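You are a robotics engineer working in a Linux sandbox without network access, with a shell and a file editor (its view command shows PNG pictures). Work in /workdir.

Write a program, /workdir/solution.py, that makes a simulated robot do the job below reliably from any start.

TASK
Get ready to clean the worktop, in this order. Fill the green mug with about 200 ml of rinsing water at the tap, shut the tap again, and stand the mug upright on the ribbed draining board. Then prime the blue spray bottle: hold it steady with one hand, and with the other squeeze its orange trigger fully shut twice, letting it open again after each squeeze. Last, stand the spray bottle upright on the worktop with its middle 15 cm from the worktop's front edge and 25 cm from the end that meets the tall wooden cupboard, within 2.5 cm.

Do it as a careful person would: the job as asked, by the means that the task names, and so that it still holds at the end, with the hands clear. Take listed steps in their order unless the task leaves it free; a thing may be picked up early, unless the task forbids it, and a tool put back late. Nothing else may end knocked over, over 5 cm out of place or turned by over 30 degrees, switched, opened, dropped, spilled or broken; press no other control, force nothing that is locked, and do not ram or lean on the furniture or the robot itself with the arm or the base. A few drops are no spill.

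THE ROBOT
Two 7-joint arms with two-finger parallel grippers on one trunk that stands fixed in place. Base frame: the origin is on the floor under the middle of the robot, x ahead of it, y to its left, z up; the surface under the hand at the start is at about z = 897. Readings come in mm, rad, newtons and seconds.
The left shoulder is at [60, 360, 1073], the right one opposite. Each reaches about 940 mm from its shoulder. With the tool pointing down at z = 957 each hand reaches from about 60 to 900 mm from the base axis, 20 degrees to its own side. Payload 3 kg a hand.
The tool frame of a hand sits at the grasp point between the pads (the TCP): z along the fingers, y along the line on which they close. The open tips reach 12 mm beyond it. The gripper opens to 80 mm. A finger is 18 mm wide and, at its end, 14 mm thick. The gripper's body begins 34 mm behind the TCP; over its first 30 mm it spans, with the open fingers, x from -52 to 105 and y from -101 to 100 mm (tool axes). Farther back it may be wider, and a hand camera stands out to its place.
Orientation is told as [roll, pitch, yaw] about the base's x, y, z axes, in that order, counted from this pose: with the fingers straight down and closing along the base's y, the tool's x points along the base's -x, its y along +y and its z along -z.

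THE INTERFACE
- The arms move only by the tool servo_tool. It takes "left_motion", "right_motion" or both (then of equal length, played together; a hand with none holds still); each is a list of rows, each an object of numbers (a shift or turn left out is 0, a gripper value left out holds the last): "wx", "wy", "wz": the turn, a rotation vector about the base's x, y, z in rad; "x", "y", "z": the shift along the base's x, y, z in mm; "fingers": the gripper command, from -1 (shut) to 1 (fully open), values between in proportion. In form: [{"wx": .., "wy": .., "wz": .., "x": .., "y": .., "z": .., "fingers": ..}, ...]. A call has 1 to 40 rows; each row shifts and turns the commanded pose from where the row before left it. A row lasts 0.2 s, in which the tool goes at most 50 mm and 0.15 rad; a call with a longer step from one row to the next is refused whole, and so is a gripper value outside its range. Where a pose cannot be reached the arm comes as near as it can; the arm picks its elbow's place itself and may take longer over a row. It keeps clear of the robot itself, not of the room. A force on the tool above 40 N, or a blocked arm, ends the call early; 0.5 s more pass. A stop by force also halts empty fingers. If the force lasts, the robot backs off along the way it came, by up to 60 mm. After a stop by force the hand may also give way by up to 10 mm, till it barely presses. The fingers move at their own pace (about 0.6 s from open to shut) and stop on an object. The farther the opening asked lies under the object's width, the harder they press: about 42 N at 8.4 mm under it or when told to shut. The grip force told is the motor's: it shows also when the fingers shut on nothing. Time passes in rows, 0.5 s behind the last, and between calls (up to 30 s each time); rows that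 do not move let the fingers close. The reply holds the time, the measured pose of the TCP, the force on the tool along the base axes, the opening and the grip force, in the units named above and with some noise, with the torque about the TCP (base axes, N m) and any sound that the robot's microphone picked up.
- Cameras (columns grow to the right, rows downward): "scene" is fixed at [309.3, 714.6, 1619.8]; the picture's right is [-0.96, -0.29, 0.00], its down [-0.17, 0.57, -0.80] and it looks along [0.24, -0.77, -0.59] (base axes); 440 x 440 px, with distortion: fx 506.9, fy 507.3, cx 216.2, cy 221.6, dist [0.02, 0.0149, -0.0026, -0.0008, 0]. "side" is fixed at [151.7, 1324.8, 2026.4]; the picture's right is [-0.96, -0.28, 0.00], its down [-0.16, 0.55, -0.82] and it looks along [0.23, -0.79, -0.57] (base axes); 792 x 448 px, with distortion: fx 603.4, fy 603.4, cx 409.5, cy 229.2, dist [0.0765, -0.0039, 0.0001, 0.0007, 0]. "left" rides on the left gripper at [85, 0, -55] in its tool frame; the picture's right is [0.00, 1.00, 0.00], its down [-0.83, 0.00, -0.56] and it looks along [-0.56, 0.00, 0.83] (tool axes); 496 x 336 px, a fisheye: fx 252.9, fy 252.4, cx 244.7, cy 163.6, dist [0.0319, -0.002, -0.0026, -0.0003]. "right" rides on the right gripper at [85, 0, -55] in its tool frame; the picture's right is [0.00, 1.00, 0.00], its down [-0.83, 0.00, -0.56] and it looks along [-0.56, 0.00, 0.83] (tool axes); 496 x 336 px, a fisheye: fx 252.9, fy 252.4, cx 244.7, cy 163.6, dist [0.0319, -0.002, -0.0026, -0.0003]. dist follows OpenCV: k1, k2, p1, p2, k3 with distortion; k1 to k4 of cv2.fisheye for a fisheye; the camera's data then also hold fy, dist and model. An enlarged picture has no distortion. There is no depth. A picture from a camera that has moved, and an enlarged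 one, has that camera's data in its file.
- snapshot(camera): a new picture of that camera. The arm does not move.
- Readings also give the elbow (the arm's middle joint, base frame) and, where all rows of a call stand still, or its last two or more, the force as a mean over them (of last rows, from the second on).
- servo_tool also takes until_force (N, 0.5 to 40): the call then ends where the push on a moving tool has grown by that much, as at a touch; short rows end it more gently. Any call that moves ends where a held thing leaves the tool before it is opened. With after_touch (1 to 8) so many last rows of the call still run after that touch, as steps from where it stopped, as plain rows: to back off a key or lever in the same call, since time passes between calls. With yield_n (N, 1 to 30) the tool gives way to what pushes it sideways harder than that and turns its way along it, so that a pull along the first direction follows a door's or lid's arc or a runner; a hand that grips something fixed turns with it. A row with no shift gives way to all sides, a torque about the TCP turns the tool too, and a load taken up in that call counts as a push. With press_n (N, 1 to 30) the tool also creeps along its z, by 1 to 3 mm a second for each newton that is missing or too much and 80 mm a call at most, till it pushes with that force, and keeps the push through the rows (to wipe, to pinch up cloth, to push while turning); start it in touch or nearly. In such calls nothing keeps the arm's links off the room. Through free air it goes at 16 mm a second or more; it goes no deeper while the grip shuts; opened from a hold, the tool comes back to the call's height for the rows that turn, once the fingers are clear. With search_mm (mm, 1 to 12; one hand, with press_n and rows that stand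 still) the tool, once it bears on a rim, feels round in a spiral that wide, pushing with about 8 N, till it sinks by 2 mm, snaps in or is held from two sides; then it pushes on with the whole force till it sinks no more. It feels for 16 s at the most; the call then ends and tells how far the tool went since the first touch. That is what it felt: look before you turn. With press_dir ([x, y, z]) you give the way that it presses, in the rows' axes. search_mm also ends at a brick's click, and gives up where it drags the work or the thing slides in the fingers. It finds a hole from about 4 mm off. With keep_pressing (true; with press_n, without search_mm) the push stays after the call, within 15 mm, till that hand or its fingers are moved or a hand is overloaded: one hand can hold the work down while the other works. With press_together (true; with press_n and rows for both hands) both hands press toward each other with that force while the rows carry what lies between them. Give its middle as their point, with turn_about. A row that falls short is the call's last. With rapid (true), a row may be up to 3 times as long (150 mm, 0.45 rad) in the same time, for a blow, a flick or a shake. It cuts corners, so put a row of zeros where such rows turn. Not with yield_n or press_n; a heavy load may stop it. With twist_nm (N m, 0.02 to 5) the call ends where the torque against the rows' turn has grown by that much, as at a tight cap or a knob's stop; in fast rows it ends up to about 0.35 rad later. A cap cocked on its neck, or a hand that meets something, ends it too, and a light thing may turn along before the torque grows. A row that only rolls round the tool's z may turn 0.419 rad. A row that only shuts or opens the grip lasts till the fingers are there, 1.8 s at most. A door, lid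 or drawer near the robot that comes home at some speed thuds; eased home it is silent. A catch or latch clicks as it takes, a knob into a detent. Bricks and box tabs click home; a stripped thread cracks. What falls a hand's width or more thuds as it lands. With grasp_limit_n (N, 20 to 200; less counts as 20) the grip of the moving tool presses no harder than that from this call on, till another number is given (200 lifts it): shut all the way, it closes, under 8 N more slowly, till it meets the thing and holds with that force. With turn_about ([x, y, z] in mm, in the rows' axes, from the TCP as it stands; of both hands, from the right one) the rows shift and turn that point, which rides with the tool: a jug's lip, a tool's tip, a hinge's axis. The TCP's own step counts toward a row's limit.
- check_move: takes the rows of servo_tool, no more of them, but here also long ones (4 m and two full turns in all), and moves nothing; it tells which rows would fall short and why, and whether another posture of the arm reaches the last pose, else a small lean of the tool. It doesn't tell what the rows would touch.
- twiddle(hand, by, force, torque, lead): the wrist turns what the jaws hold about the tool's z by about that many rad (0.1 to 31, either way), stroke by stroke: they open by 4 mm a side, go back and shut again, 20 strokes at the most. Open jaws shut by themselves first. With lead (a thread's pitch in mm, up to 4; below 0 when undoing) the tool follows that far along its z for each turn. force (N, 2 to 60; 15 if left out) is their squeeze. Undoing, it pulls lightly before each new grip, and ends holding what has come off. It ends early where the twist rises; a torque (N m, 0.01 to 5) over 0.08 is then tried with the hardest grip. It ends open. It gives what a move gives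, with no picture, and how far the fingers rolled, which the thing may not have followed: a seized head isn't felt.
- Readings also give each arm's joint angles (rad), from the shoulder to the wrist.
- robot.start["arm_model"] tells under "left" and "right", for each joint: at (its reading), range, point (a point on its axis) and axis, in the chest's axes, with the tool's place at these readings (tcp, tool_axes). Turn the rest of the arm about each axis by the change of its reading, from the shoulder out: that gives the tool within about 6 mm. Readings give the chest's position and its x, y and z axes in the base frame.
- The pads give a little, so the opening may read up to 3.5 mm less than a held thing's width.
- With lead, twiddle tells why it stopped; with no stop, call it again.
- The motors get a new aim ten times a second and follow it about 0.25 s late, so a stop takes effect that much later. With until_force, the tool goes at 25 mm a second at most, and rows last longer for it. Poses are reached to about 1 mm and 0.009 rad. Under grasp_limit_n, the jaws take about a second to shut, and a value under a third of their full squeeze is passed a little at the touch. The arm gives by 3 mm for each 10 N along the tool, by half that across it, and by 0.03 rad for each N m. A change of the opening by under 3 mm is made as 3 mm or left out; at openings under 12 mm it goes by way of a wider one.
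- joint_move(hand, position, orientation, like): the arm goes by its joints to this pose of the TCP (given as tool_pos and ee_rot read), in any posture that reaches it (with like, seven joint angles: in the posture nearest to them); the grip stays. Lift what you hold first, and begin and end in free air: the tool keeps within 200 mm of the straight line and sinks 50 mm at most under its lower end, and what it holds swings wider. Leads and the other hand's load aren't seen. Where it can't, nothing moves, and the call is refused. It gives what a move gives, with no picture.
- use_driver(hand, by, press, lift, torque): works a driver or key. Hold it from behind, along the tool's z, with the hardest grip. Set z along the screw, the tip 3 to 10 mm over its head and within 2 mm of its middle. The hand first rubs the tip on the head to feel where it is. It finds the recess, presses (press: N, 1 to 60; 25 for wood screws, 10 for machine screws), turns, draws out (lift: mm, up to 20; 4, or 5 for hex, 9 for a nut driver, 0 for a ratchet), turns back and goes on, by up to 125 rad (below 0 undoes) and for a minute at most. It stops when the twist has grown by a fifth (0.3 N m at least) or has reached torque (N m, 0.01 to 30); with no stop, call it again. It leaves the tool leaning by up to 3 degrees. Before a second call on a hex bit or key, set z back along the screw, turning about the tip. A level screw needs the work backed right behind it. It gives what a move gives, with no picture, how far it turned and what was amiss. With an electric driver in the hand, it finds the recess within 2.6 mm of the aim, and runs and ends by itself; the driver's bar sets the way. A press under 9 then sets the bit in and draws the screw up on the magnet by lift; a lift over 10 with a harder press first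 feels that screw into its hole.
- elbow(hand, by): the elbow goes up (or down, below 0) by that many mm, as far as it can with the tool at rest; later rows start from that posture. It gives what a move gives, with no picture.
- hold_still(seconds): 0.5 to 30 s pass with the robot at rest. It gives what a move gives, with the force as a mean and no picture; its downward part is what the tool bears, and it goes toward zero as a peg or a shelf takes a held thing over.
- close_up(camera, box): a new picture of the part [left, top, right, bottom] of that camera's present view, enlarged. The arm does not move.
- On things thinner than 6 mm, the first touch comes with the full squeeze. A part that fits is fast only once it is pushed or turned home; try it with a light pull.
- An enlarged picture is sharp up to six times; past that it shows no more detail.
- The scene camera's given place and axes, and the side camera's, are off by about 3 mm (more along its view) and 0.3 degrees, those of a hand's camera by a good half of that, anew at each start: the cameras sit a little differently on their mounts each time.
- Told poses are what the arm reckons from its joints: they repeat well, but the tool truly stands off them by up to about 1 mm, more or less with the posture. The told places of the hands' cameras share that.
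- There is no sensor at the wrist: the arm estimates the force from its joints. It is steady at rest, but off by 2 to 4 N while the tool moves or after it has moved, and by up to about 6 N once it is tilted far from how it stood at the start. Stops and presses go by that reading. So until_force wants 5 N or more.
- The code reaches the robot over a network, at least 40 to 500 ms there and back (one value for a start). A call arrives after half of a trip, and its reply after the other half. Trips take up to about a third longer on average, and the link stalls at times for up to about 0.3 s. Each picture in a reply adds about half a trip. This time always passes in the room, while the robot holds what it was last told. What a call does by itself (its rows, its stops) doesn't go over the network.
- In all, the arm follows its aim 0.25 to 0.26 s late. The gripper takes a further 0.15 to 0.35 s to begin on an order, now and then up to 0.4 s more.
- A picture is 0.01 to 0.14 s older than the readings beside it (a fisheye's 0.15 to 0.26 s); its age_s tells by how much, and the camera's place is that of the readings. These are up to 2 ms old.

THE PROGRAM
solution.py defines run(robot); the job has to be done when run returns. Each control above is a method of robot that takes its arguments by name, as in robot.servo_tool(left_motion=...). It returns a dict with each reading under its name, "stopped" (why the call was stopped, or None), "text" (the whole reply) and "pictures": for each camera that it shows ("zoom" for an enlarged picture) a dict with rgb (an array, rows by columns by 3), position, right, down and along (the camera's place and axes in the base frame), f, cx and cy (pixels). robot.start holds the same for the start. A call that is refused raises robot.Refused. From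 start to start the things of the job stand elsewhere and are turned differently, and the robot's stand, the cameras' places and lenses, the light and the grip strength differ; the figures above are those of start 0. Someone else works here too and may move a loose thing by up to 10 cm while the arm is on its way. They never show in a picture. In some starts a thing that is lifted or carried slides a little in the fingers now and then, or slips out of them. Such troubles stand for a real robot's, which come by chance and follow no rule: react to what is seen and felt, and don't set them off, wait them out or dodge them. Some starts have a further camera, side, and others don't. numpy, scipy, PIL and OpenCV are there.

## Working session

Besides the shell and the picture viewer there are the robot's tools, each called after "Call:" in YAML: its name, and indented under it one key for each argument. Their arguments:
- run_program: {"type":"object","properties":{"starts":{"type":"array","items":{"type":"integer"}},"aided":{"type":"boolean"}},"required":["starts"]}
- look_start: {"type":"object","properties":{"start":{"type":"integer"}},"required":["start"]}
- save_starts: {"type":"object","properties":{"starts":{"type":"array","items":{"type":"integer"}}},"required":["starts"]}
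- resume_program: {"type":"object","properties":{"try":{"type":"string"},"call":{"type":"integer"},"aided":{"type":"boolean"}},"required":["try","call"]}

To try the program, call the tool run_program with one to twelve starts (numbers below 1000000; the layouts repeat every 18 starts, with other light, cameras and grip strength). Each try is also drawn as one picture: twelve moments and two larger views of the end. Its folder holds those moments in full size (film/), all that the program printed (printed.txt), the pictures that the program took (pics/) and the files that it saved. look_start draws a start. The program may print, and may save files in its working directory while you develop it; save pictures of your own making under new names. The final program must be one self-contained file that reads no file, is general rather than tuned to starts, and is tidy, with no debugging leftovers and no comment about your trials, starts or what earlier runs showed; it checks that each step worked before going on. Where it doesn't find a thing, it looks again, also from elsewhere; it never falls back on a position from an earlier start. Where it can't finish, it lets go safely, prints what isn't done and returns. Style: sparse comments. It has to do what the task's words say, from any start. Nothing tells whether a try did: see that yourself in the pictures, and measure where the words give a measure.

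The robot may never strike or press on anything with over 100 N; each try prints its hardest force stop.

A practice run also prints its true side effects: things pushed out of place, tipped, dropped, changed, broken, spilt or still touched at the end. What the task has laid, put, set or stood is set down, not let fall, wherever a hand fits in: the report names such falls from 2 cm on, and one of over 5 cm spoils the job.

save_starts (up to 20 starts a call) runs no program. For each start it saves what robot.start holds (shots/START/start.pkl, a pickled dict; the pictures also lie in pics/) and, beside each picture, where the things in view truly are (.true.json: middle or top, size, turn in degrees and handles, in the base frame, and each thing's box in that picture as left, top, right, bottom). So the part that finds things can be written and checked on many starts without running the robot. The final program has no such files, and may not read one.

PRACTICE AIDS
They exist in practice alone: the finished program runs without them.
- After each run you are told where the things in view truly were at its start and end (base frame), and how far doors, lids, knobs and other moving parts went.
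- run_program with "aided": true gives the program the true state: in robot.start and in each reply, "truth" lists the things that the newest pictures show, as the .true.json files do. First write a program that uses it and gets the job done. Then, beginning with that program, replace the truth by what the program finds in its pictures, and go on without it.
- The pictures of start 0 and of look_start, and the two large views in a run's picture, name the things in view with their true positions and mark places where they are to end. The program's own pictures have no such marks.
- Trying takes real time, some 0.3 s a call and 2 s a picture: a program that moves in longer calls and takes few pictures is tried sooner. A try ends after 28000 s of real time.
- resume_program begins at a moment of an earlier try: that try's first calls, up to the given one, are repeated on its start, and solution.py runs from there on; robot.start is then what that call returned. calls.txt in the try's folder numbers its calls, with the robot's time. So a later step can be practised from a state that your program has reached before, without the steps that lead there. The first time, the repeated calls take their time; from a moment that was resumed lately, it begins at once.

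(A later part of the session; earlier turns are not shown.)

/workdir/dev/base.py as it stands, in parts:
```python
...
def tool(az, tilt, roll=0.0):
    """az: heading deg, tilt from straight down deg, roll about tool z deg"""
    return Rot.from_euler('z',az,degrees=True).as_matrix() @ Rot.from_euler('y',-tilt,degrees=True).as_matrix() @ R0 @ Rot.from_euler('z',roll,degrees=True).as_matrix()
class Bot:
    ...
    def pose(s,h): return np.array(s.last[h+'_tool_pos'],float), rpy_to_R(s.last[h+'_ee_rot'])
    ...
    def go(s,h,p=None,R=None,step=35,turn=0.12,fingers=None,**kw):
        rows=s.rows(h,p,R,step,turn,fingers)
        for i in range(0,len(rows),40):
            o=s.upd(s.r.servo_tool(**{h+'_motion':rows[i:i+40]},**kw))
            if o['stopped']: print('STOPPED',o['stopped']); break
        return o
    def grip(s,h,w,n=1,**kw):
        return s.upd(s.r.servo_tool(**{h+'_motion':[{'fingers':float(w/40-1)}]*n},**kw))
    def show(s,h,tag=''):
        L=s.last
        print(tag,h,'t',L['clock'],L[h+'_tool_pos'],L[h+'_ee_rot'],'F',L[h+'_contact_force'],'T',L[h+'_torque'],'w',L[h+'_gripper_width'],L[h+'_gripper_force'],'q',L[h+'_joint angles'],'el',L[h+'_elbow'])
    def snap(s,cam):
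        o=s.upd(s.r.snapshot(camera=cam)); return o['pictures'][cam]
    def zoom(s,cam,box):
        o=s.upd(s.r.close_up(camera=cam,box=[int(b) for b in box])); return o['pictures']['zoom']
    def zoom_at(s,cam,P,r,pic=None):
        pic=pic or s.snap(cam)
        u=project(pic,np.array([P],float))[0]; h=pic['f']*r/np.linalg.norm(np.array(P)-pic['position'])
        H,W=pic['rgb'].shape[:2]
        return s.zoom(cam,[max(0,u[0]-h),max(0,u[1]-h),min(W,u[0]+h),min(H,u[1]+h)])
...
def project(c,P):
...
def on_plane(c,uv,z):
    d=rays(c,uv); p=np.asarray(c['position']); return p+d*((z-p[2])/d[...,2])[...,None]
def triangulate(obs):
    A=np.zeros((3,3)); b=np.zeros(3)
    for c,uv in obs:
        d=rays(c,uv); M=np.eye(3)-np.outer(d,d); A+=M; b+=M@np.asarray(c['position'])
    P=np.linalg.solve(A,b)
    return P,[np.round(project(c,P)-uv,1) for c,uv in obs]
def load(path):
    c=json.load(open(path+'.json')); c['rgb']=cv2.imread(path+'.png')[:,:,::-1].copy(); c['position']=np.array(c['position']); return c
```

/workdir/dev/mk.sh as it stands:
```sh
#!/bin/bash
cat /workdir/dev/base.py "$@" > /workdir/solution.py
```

View /workdir/view/a.png

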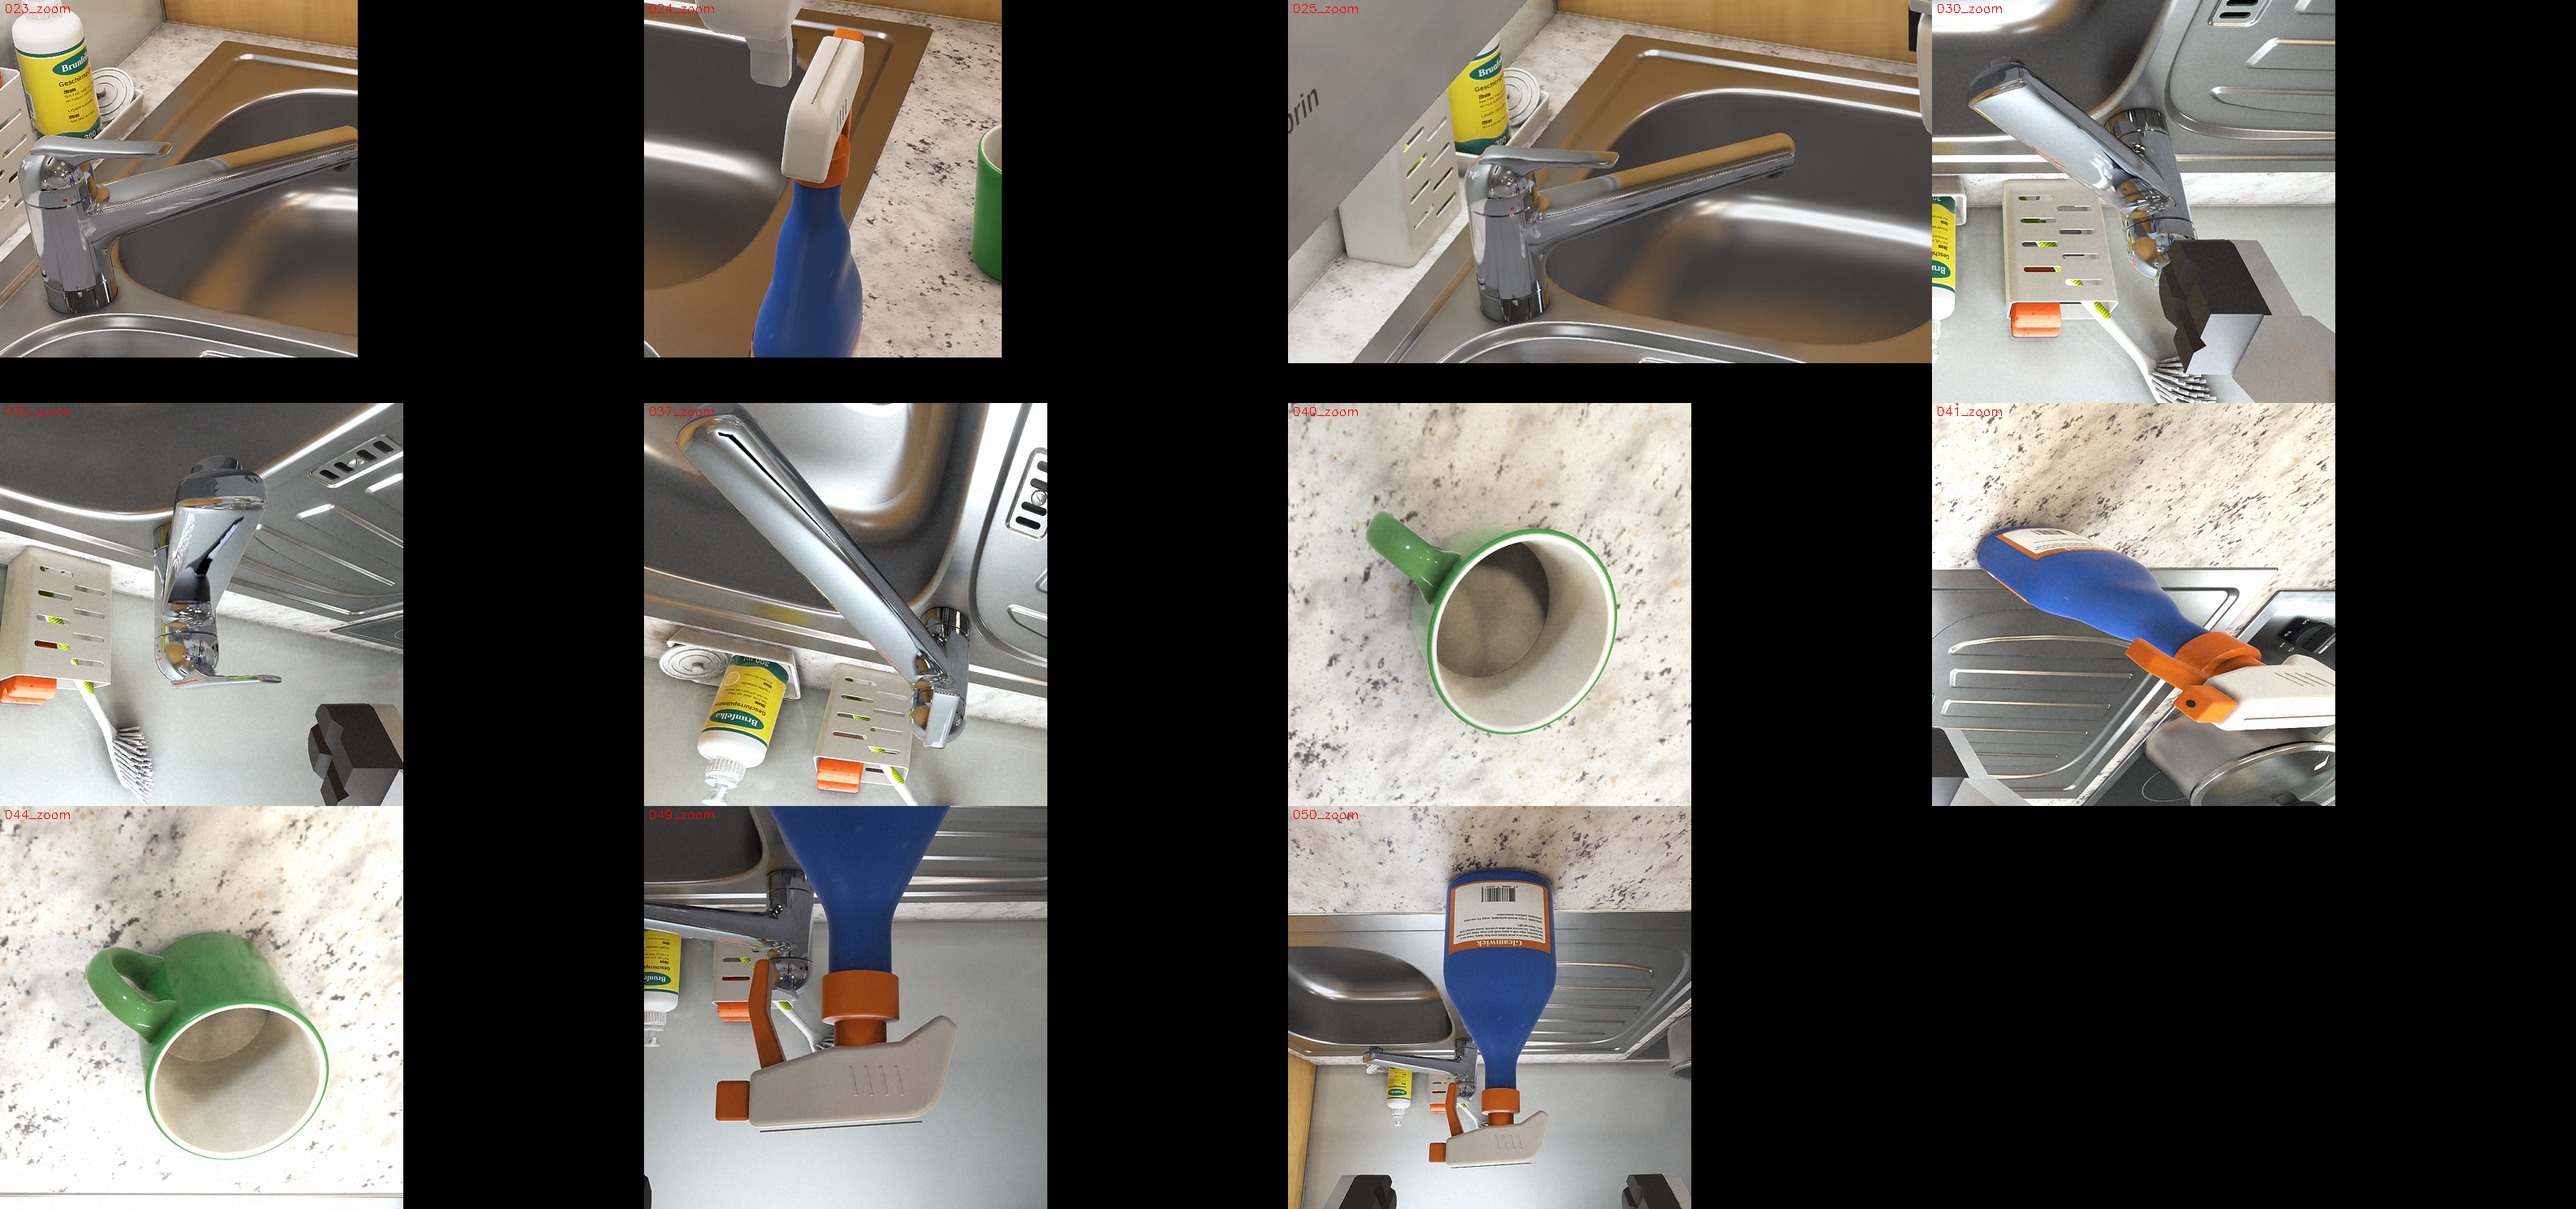

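```bash
cd /workdir; cat > dev/rect.py <<'E'
import sys; sys.path.insert(0,'/workdir/dev')
from base import *
def rect(c,O,U,V,ur,vr,res=0.25,grid=10,lab=None):
    O,U,V=map(lambda a:np.array(a,float),(O,U,V))
    us=np.arange(ur[0],ur[1],res); vs=np.arange(vr[1],vr[0],-res)
    P=O+us[None,:,None]*U+vs[:,None,None]*V
    uv=project(c,P).astype(np.float32)
    im=cv2.remap(c['rgb'][:,:,::-1],uv[...,0],uv[...,1],cv2.INTER_CUBIC)
    if grid:
        ov=im.copy()
        for u in np.arange(np.ceil(ur[0]/grid)*grid,ur[1],grid):
            x=int(round((u-ur[0])/res)); cv2.line(ov,(x,0),(x,im.shape[0]),(0,255,255),1)
        for v in np.arange(np.ceil(vr[0]/grid)*grid,vr[1],grid):
            y=int(round((vr[1]-v)/res)); cv2.line(ov,(0,y),(im.shape[1],y),(0,255,255),1)
        im=cv2.addWeighted(im,0.7,ov,0.3,0)
        lab=lab or grid*2
        for u in np.arange(np.ceil(ur[0]/lab)*lab,ur[1],lab):
            x=int(round((u-ur[0])/res)); cv2.putText(im,str(int(u)),(x-10,12),0,0.4,(0,0,255),1)
        for v in np.arange(np.ceil(vr[0]/lab)*lab,vr[1],lab):
            y=int(round((vr[1]-v)/res)); cv2.putText(im,str(int(v)),(0,y+4),0,0.4,(0,0,255),1)
    return im
def hs(*ims):
    h=max(i.shape[0] for i in ims)
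    return np.hstack([cv2.copyMakeBorder(i,0,h-i.shape[0],0,4,0) for i in ims])
def vs(*ims):
    w=max(i.shape[1] for i in ims)
    return np.vstack([cv2.copyMakeBorder(i,0,4,0,w-i.shape[1],0) for i in ims])
E
cat > /tmp/a.py <<'E'
import sys; sys.path.insert(0,'/workdir/dev')
from rect import *
D='runs/003_start0/pics/'
a=rect(load(D+'049_zoom'),[486,0,0],[0,1,0],[0,0,1],(-80,80),(1040,1190),0.25)
b=rect(load(D+'050_zoom'),[488,0,0],[0,1,0],[0,0,1],(-80,80),(880,1190),0.5)
d=np.array([-0.996,-0.087,0]); e=np.array([-.8,-.6,0])
c=rect(load(D+'025_zoom'),[929,-86,0],d,[0,0,1],(-40,130),(980,1080),0.3)
f=rect(load(D+'025_zoom'),[929,-86,0],e,[0,0,1],(-40,260),(890,1070),0.5)
cv2.imwrite('view/a.png',vs(hs(a,b),hs(c,f)))
E
python3 /tmp/a.py
```

```text
(no output)
```

View /workdir/view/a.png

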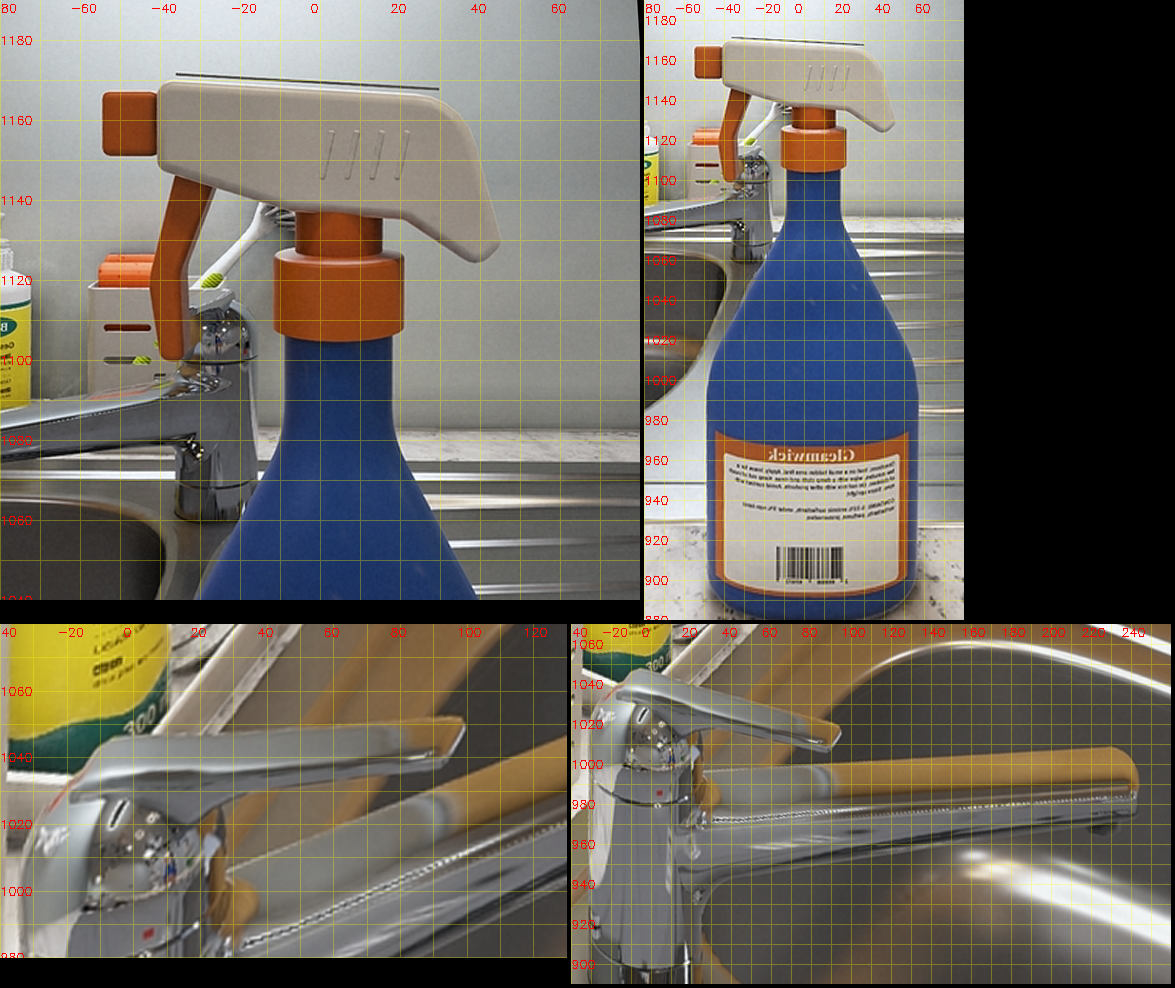

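```bash
cd /workdir; cat > /tmp/a.py <<'E'
import sys; sys.path.insert(0,'/workdir/dev')
from rect import *
D='runs/003_start0/pics/'
a=rect(load(D+'039_right'),[0,0,900],[0,-1,0],[1,0,0],(-400,620),(200,1120),1.0,50,100)
cv2.imwrite('view/a.png',a)
E
python3 /tmp/a.py
```

```text
(no output)
```

View /workdir/view/a.png

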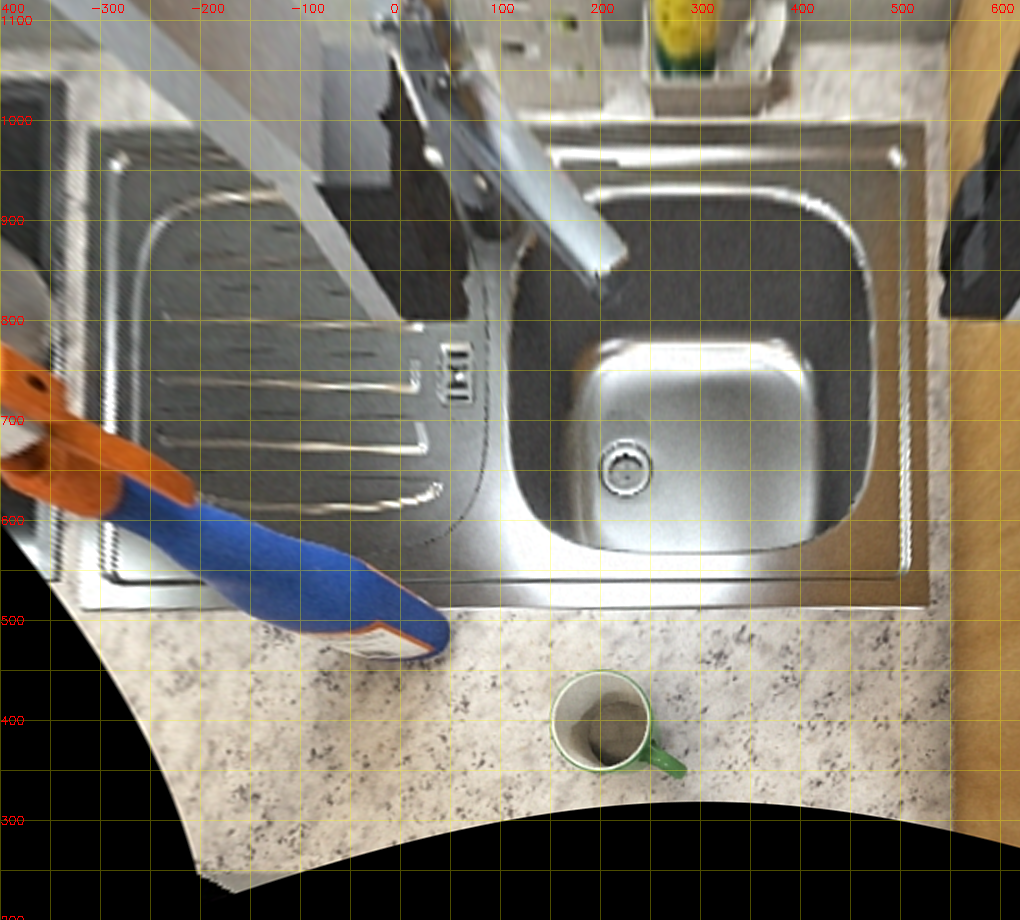

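View /workdir/runs/003_start0/film.png

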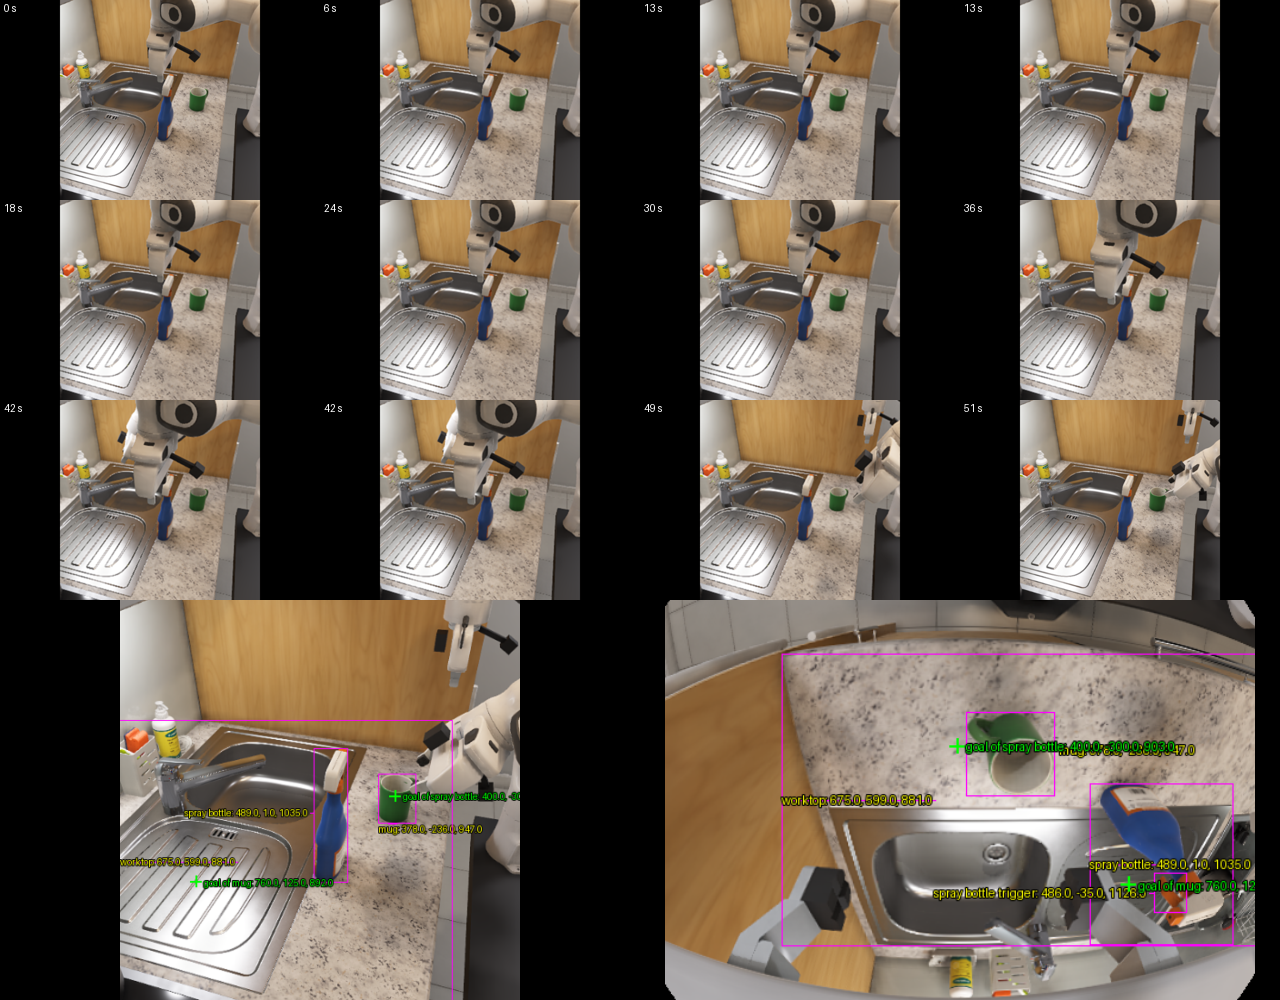

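```bash
cd /workdir; cat > dev/e2.py <<'E'
def run(robot):
    b=Bot(robot)
    b.go('left',[400,300,1330],tool(-90,56)); b.show('left')
    b.go('right',[400,-80,1300],tool(0,0)); b.show('right')
    p,R=b.pose('left')
    pic=b.snap('left'); b.zoom_at('left',[380,-80,1370],130,pic)
    b.go('right',[400,-80,1300],tool(90,0)); b.show('right')
    pic=b.snap('left'); b.zoom_at('left',[400,-80,1370],130,pic)
    b.grip('right',0)
    pic=b.snap('left'); b.zoom_at('left',[400,-80,1320],60,pic)
    b.grip('right',80)
    b.go('right',[500,-250,1250],tool(0,0))
    b.go('left',[450,300,1330],tool(0,0)); b.show('left')
    for p,R in (([700,-300,1120],tool(35,35)),([750,-150,1150],tool(20,30)),([740,-100,1100],tool(10,50)),([700,-300,1100],tool(20,0)),([650,-300,1020],tool(30,30))):
        b.go('right',p,R); b.show('right')
        pic=b.snap('right')
        b.zoom_at('right',[860,-92,1040],70,pic)
        b.zoom_at('right',[751,-219,975],50,pic)
E
dev/mk.sh dev/e2.py
```

```text
(no output)
```

Call:
run_program:
  starts: [0]
  aided: true

```text
start 0: the program ran to its end; ended at 33 s after 33 calls; force stops 0; side effects: none; picture: runs/004_start0/film.png
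truly, at the start (base frame, mm): mug middle [378.0, -236.0, 947.0], turned -123.0 degrees; draining board top [760.0, 125.0, 892.0], turned -90.0 degrees; spray bottle middle [489.0, 1.0, 1035.0], turned 90.0 degrees; spray bottle trigger middle [486.0, -35.0, 1126.0], turned to -0.0 degrees (shut 0.0, open 20.0); worktop middle [675.0, 599.0, 881.0], turned -90.0 degrees; cooker hood high fan button middle [604.0, 337.0, 1562.0], slid to -0.0 (shut 0.0, open 2.0)
truly, at the end (base frame, mm): mug middle [378.0, -236.0, 947.0], turned -123.0 degrees; draining board top [760.0, 125.0, 892.0], turned -90.0 degrees; spray bottle middle [489.0, 1.0, 1035.0], turned 90.0 degrees; worktop middle [675.0, 599.0, 881.0], turned -90.0 degrees; cooker hood high fan button middle [604.0, 337.0, 1562.0], slid to -0.0 (shut 0.0, open 2.0); cooker hood low fan button middle [604.0, 372.0, 1562.0], slid to -0.0 (shut 0.0, open 2.0); tap spout middle [881.0, -122.0, 971.0], turned to 45.0 degrees (shut 0.0, open 62.0); cooker hood light button middle [604.0, 422.0, 1562.0], slid to -0.0 (shut 0.0, open 2.0); tap lever middle [897.0, -89.0, 1041.0], turned to -0.0 degrees (shut 0.0, open 28.0); tap temperature dome middle [929.0, -86.0, 1018.0], turned to 0.0 degrees (shut -45.0, open 45.0); washing-up liquid pump middle [1052.0, -284.0, 1080.0], slid to -0.0 (shut 0.0, open 7.0); pump collar middle [1058.0, -287.0, 990.0], turned -96.0 degrees; washing-up liquid bottle middle [1058.0, -287.0, 979.0], turned -96.0 degrees; sink plug middle [1058.0, -350.0, 926.0], turned -90.0 degrees; soap dish middle [1058.0, -306.0, 913.0], turned -90.0 degrees; sponge middle [1070.0, -175.0, 1018.0]
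truly, parts that move: spray bottle trigger turns from 0 (shut) to 20 (open) degrees: -0 at the start, -0 to -0 on the way, -0 at the end; cooker hood high fan button slides from 0 (shut) to 2 (open) mm: -0 at the start, -0 to -0 on the way, -0 at the end; cooker hood low fan button slides from 0 (shut) to 2 (open) mm: -0 at the start, -0 to -0 on the way, -0 at the end; cooker hood light button slides from 0 (shut) to 2 (open) mm: -0 at the start, -0 to -0 on the way, -0 at the end; tap spout turns from 0 (shut) to 62 (open) degrees: 45 at the start, 45 to 45 on the way, 45 at the end; tap lever turns from 0 (shut) to 28 (open) degrees: -0 at the start, -0 to -0 on the way, -0 at the end; tap temperature dome turns from -45 (shut) to 45 (open) degrees: 0 at the start, 0 to 0 on the way, 0 at the end; washing-up liquid pump slides from 0 (shut) to 7 (open) mm: -0 at the start, -0 to -0 on the way, -0 at the end
 left t 3.6 [401.0, 300.3, 1329.2] [0.0, -0.981, -1.572] F [-0.8, -0.9, -3.1] T [-0.03, -0.12, 0.19] w 80.0 0.1 q [0.873, -0.99, -0.705, 2.26, 0.347, 1.372, -1.257] el [-47.0, 570.0, 1299.1]
 right t 6.0 [399.2, -79.9, 1300.1] [-0.002, -0.002, 0.0] F [-0.5, -0.6, 0.7] T [0.0, -0.11, 0.01] w 80.0 0.0 q [0.166, -0.372, 0.407, 1.833, 0.141, 1.651, 0.559] el [11.1, -335.0, 1394.9]
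 right t 9.8 [401.4, -79.5, 1300.3] [0.004, 0.0, 1.571] F [-0.2, 1.5, 0.2] T [-0.2, -0.14, -0.01] w 80.0 0.1 q [0.407, -0.337, 0.22, 1.827, 0.073, 1.646, -0.949] el [27.0, -354.9, 1398.2]
 left t 20.8 [450.2, 300.2, 1331.4] [-0.004, 0.0, -0.002] F [0.4, 1.1, -1.5] T [-0.17, 0.06, 0.09] w 80.0 0.0 q [0.288, -0.44, -0.096, 1.845, -0.038, 1.733, 0.192] el [5.1, 385.0, 1394.1]
 right t 23.0 [699.1, -299.0, 1120.7] [-0.007, -0.611, 0.614] F [-1.1, 0.1, -0.3] T [-0.17, -0.11, 0.19] w 80.0 0.0 q [0.101, 0.04, -0.038, 2.065, 0.578, 0.572, -0.967] el [154.9, -353.9, 1385.0]
 right t 25.0 [751.1, -150.6, 1150.2] [0.002, -0.522, 0.345] F [-0.6, 0.6, 0.3] T [-0.23, -0.12, -0.01] w 80.0 0.0 q [0.316, 0.248, -0.028, 1.724, 0.059, 0.651, -0.093] el [209.9, -312.9, 1359.0]
 right t 26.8 [739.3, -100.0, 1099.2] [0.002, -0.878, 0.176] F [0.6, 0.7, 0.4] T [-0.26, 0.06, 0.12] w 80.0 0.1 q [0.724, 0.305, -0.435, 1.963, -0.504, 0.037, 0.684] el [207.9, -276.1, 1352.0]
 right t 30.2 [700.6, -299.7, 1100.8] [0.0, 0.003, 0.347] F [0.4, 1.5, 0.4] T [-0.18, -0.04, 0.1] w 80.0 0.2 q [0.176, 0.278, -0.094, 1.623, 0.026, 1.244, -0.269] el [224.0, -339.0, 1353.9]
 right t 33.0 [650.5, -300.3, 1019.0] [-0.009, -0.522, 0.527] F [-0.7, 0.6, -0.7] T [-0.25, -0.11, 0.14] w 80.0 0.1 q [0.122, 0.051, -0.01, 2.304, 0.593, 0.356, -0.93] el [158.1, -349.0, 1384.0]
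```

```bash
cd /workdir; ls runs/004_start0/pics | grep png; cat > /tmp/a.py <<'E'
import sys,glob; sys.path.insert(0,'/workdir/dev')
from rect import *
Z=sorted(glob.glob('runs/004_start0/pics/*zoom.png')); Z=[load(z[:-4]) for z in Z]
a=rect(Z[0],[399.2,-79.9,1300.1],[-1,0,0],[0,0,1],(-100,150),(-30,220),0.45)
b=rect(Z[1],[401.4,-79.5,1300.3],[-1,0,0],[0,0,1],(-125,125),(-30,220),0.45)
c=rect(Z[2],[401.4,-79.5,1300.3],[-1,0,0],[0,0,1],(-60,60),(-30,70),0.25)
cv2.imwrite('view/a.png',hs(a,b,c))
cv2.imwrite('view/b.png',vs(hs(*[z['rgb'][:,:,::-1] for z in Z[3:7]]),hs(*[z['rgb'][:,:,::-1] for z in Z[7:11]])))
E
python3 /tmp/a.py
```

```text
000_left.png
000_right.png
000_scene.png
000_side.png
004_left.png
005_zoom.png
007_left.png
008_zoom.png
011_left.png
012_zoom.png
019_right.png
020_zoom.png
021_zoom.png
023_right.png
024_zoom.png
025_zoom.png
027_right.png
028_zoom.png
029_zoom.png
032_right.png
033_zoom.png
034_zoom.png
036_right.png
037_zoom.png
038_zoom.png
```

View /workdir/view/a.png

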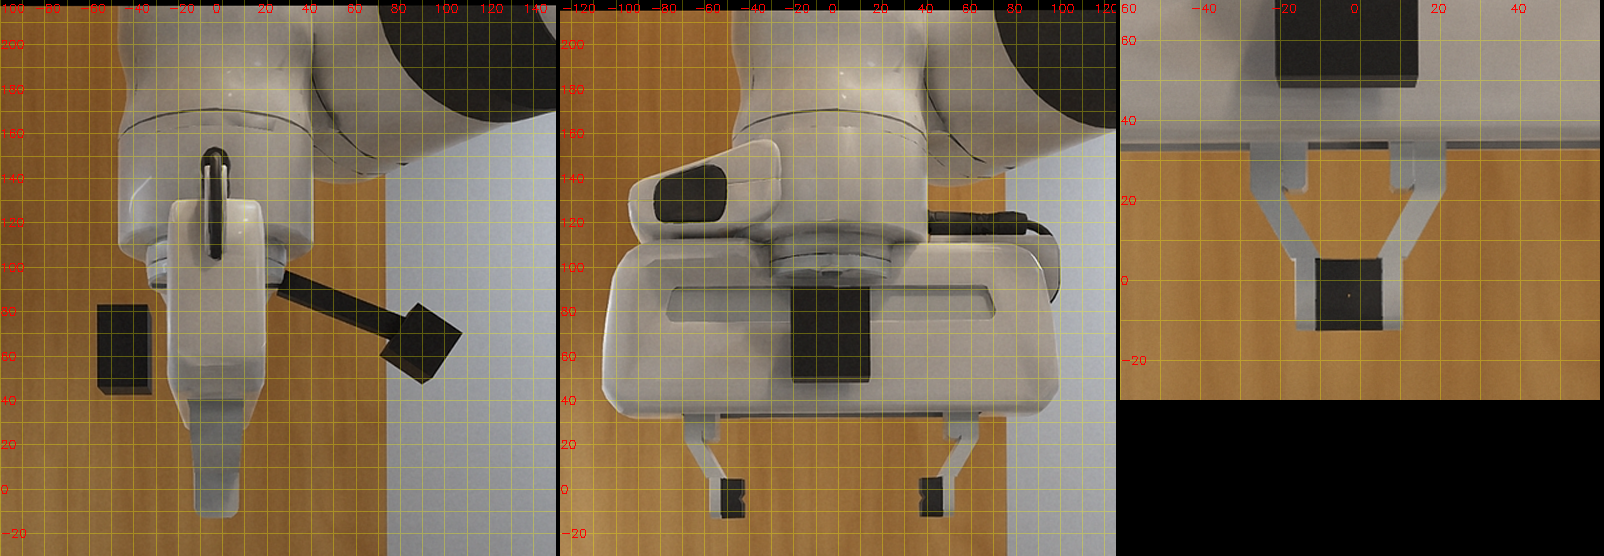

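View /workdir/view/b.png

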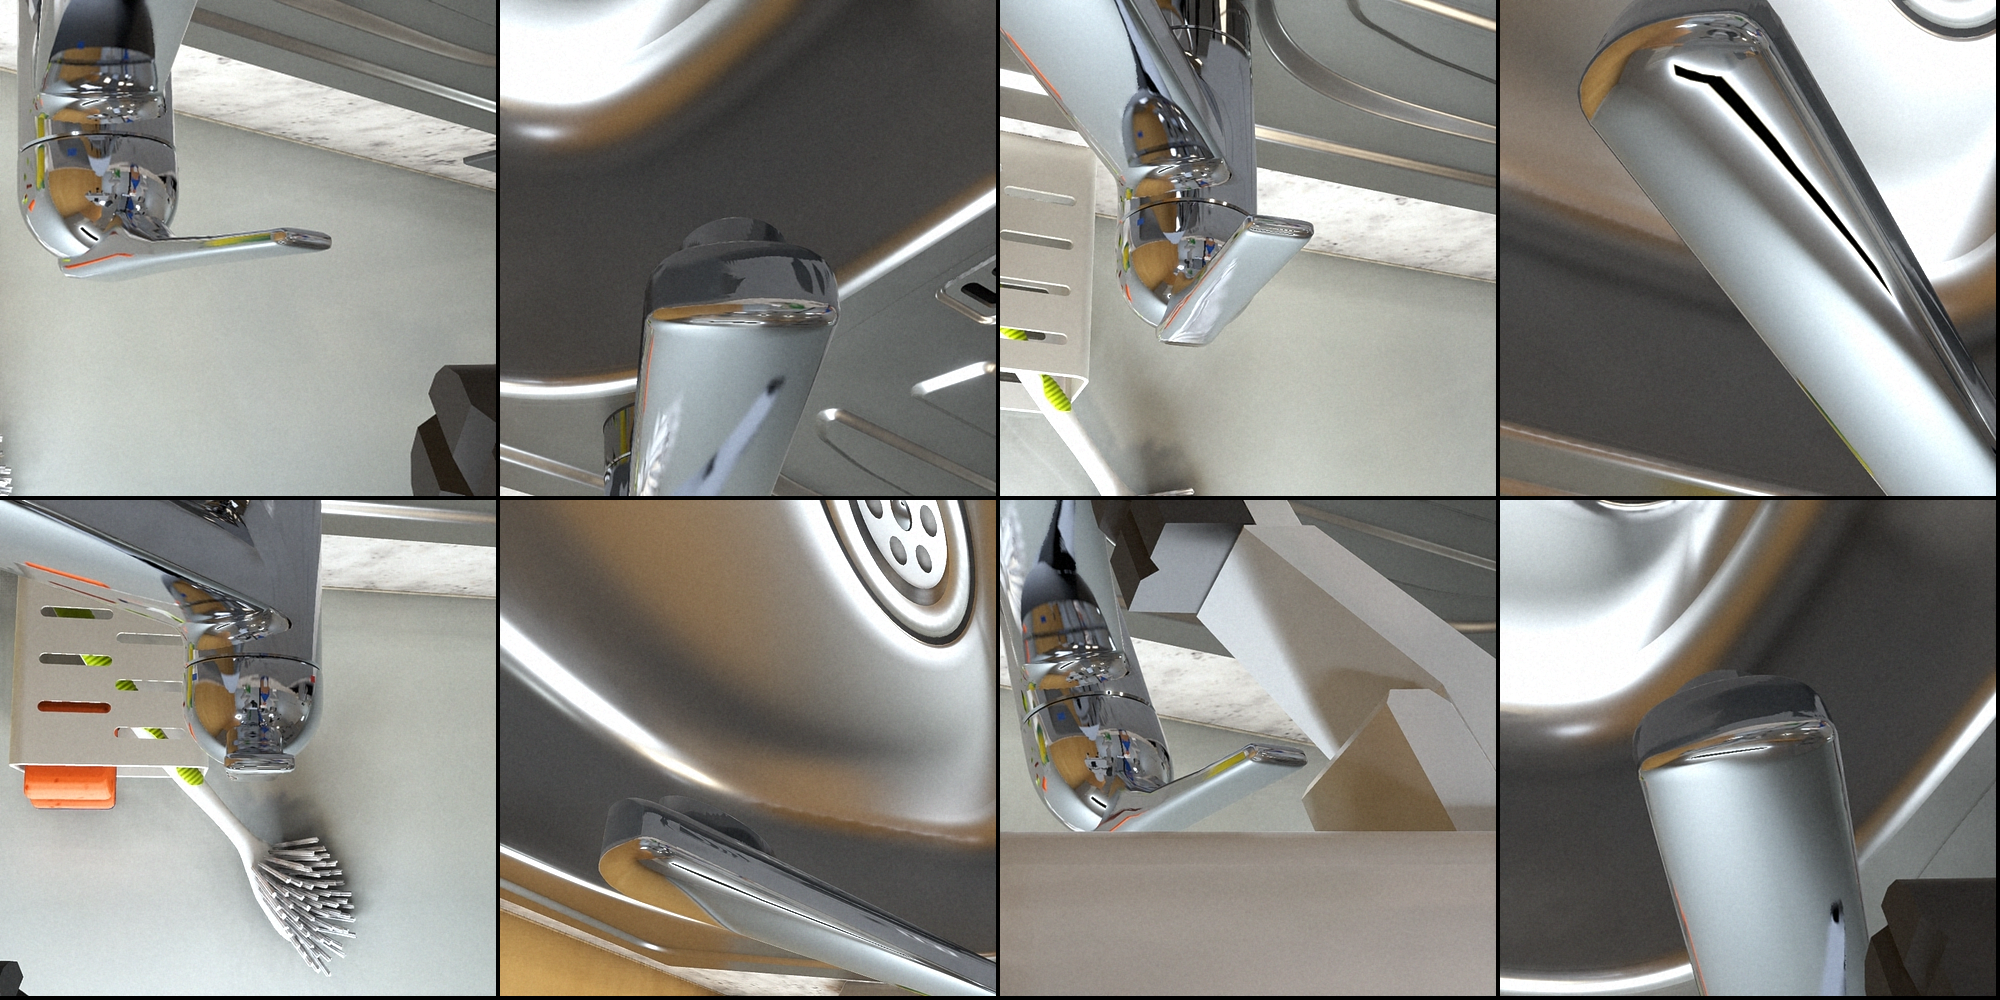

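```bash
cd /workdir; cat > /tmp/a.py <<'E'
import sys,glob; sys.path.insert(0,'/workdir/dev')
from rect import *
np.set_printoptions(precision=1,suppress=True)
Z=sorted(glob.glob('runs/004_start0/pics/*zoom.png')); Z=[load(z[:-4]) for z in Z][3:]
print(triangulate([(Z[0],(305,239)),(Z[2],(280,226)),(Z[4],(259,264)),(Z[6],(277,253))]))
print(triangulate([(Z[0],(279,237)),(Z[2],(247,222)),(Z[4],(224,264)),(Z[6],(247,250))]))
print(triangulate([(Z[0],(331,241)),(Z[2],(313,231)),(Z[4],(294,265)),(Z[6],(307,260))]))
cv2.imwrite('view/b.png',hs(*[z['rgb'][:,:,::-1] for z in Z[8:10]],rect(Z[1],[0,0,972],[0,-1,0],[1,0,0],(170,270),(700,800),0.2),rect(Z[9],[0,0,972],[0,-1,0],[1,0,0],(170,270),(700,800),0.2)))
for z in (968,970,972,974,976):
    print(z,on_plane(Z[1],np.array([(233,217),(183,243),(283,240)]),z).ravel(), on_plane(Z[5],np.array([(195,297),(160,305),(255,330)]),z).ravel())
E
python3 /tmp/a.py
```

```text
(array([ 831.9,  -94.3, 1046.1]), [array([2.4, 1.6]), array([-0.2, -0.1]), array([-0.4, -2.8]), array([-1. ,  1.8])])
(array([ 833.4, -103.5, 1046.1]), [array([1.5, 0.2]), array([-1. ,  0.8]), array([-0.5, -2.9]), array([1. , 2.3])])
(array([ 830.6,  -84.9, 1046.4]), [array([2.4, 4.1]), array([ 0.3, -0.4]), array([ 0.1, -2.4]), array([-2.9, -1.1])])
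968 [ 743.3 -225.7  968.   756.  -228.8  968.   742.5 -211.5  968. ] [ 742.4 -224.7  968.   747.1 -238.5  968.   751.  -216.3  968. ]
970 [ 741.6 -227.5  970.   754.1 -230.5  970.   740.8 -213.5  970. ] [ 740.4 -222.6  970.   745.1 -236.   970.   748.8 -214.3  970. ]
972 [ 739.9 -229.3  972.   752.2 -232.3  972.   739.1 -215.4  972. ] [ 738.4 -220.4  972.   743.  -233.6  972.   746.7 -212.4  972. ]
974 [ 738.1 -231.1  974.   750.3 -234.   974.   737.4 -217.4  974. ] [ 736.5 -218.2  974.   741.  -231.2  974.   744.6 -210.4  974. ]
976 [ 736.4 -232.9  976.   748.4 -235.7  976.   735.6 -219.4  976. ] [ 734.5 -216.1  976.   738.9 -228.7  976.   742.4 -208.4  976. ]
```

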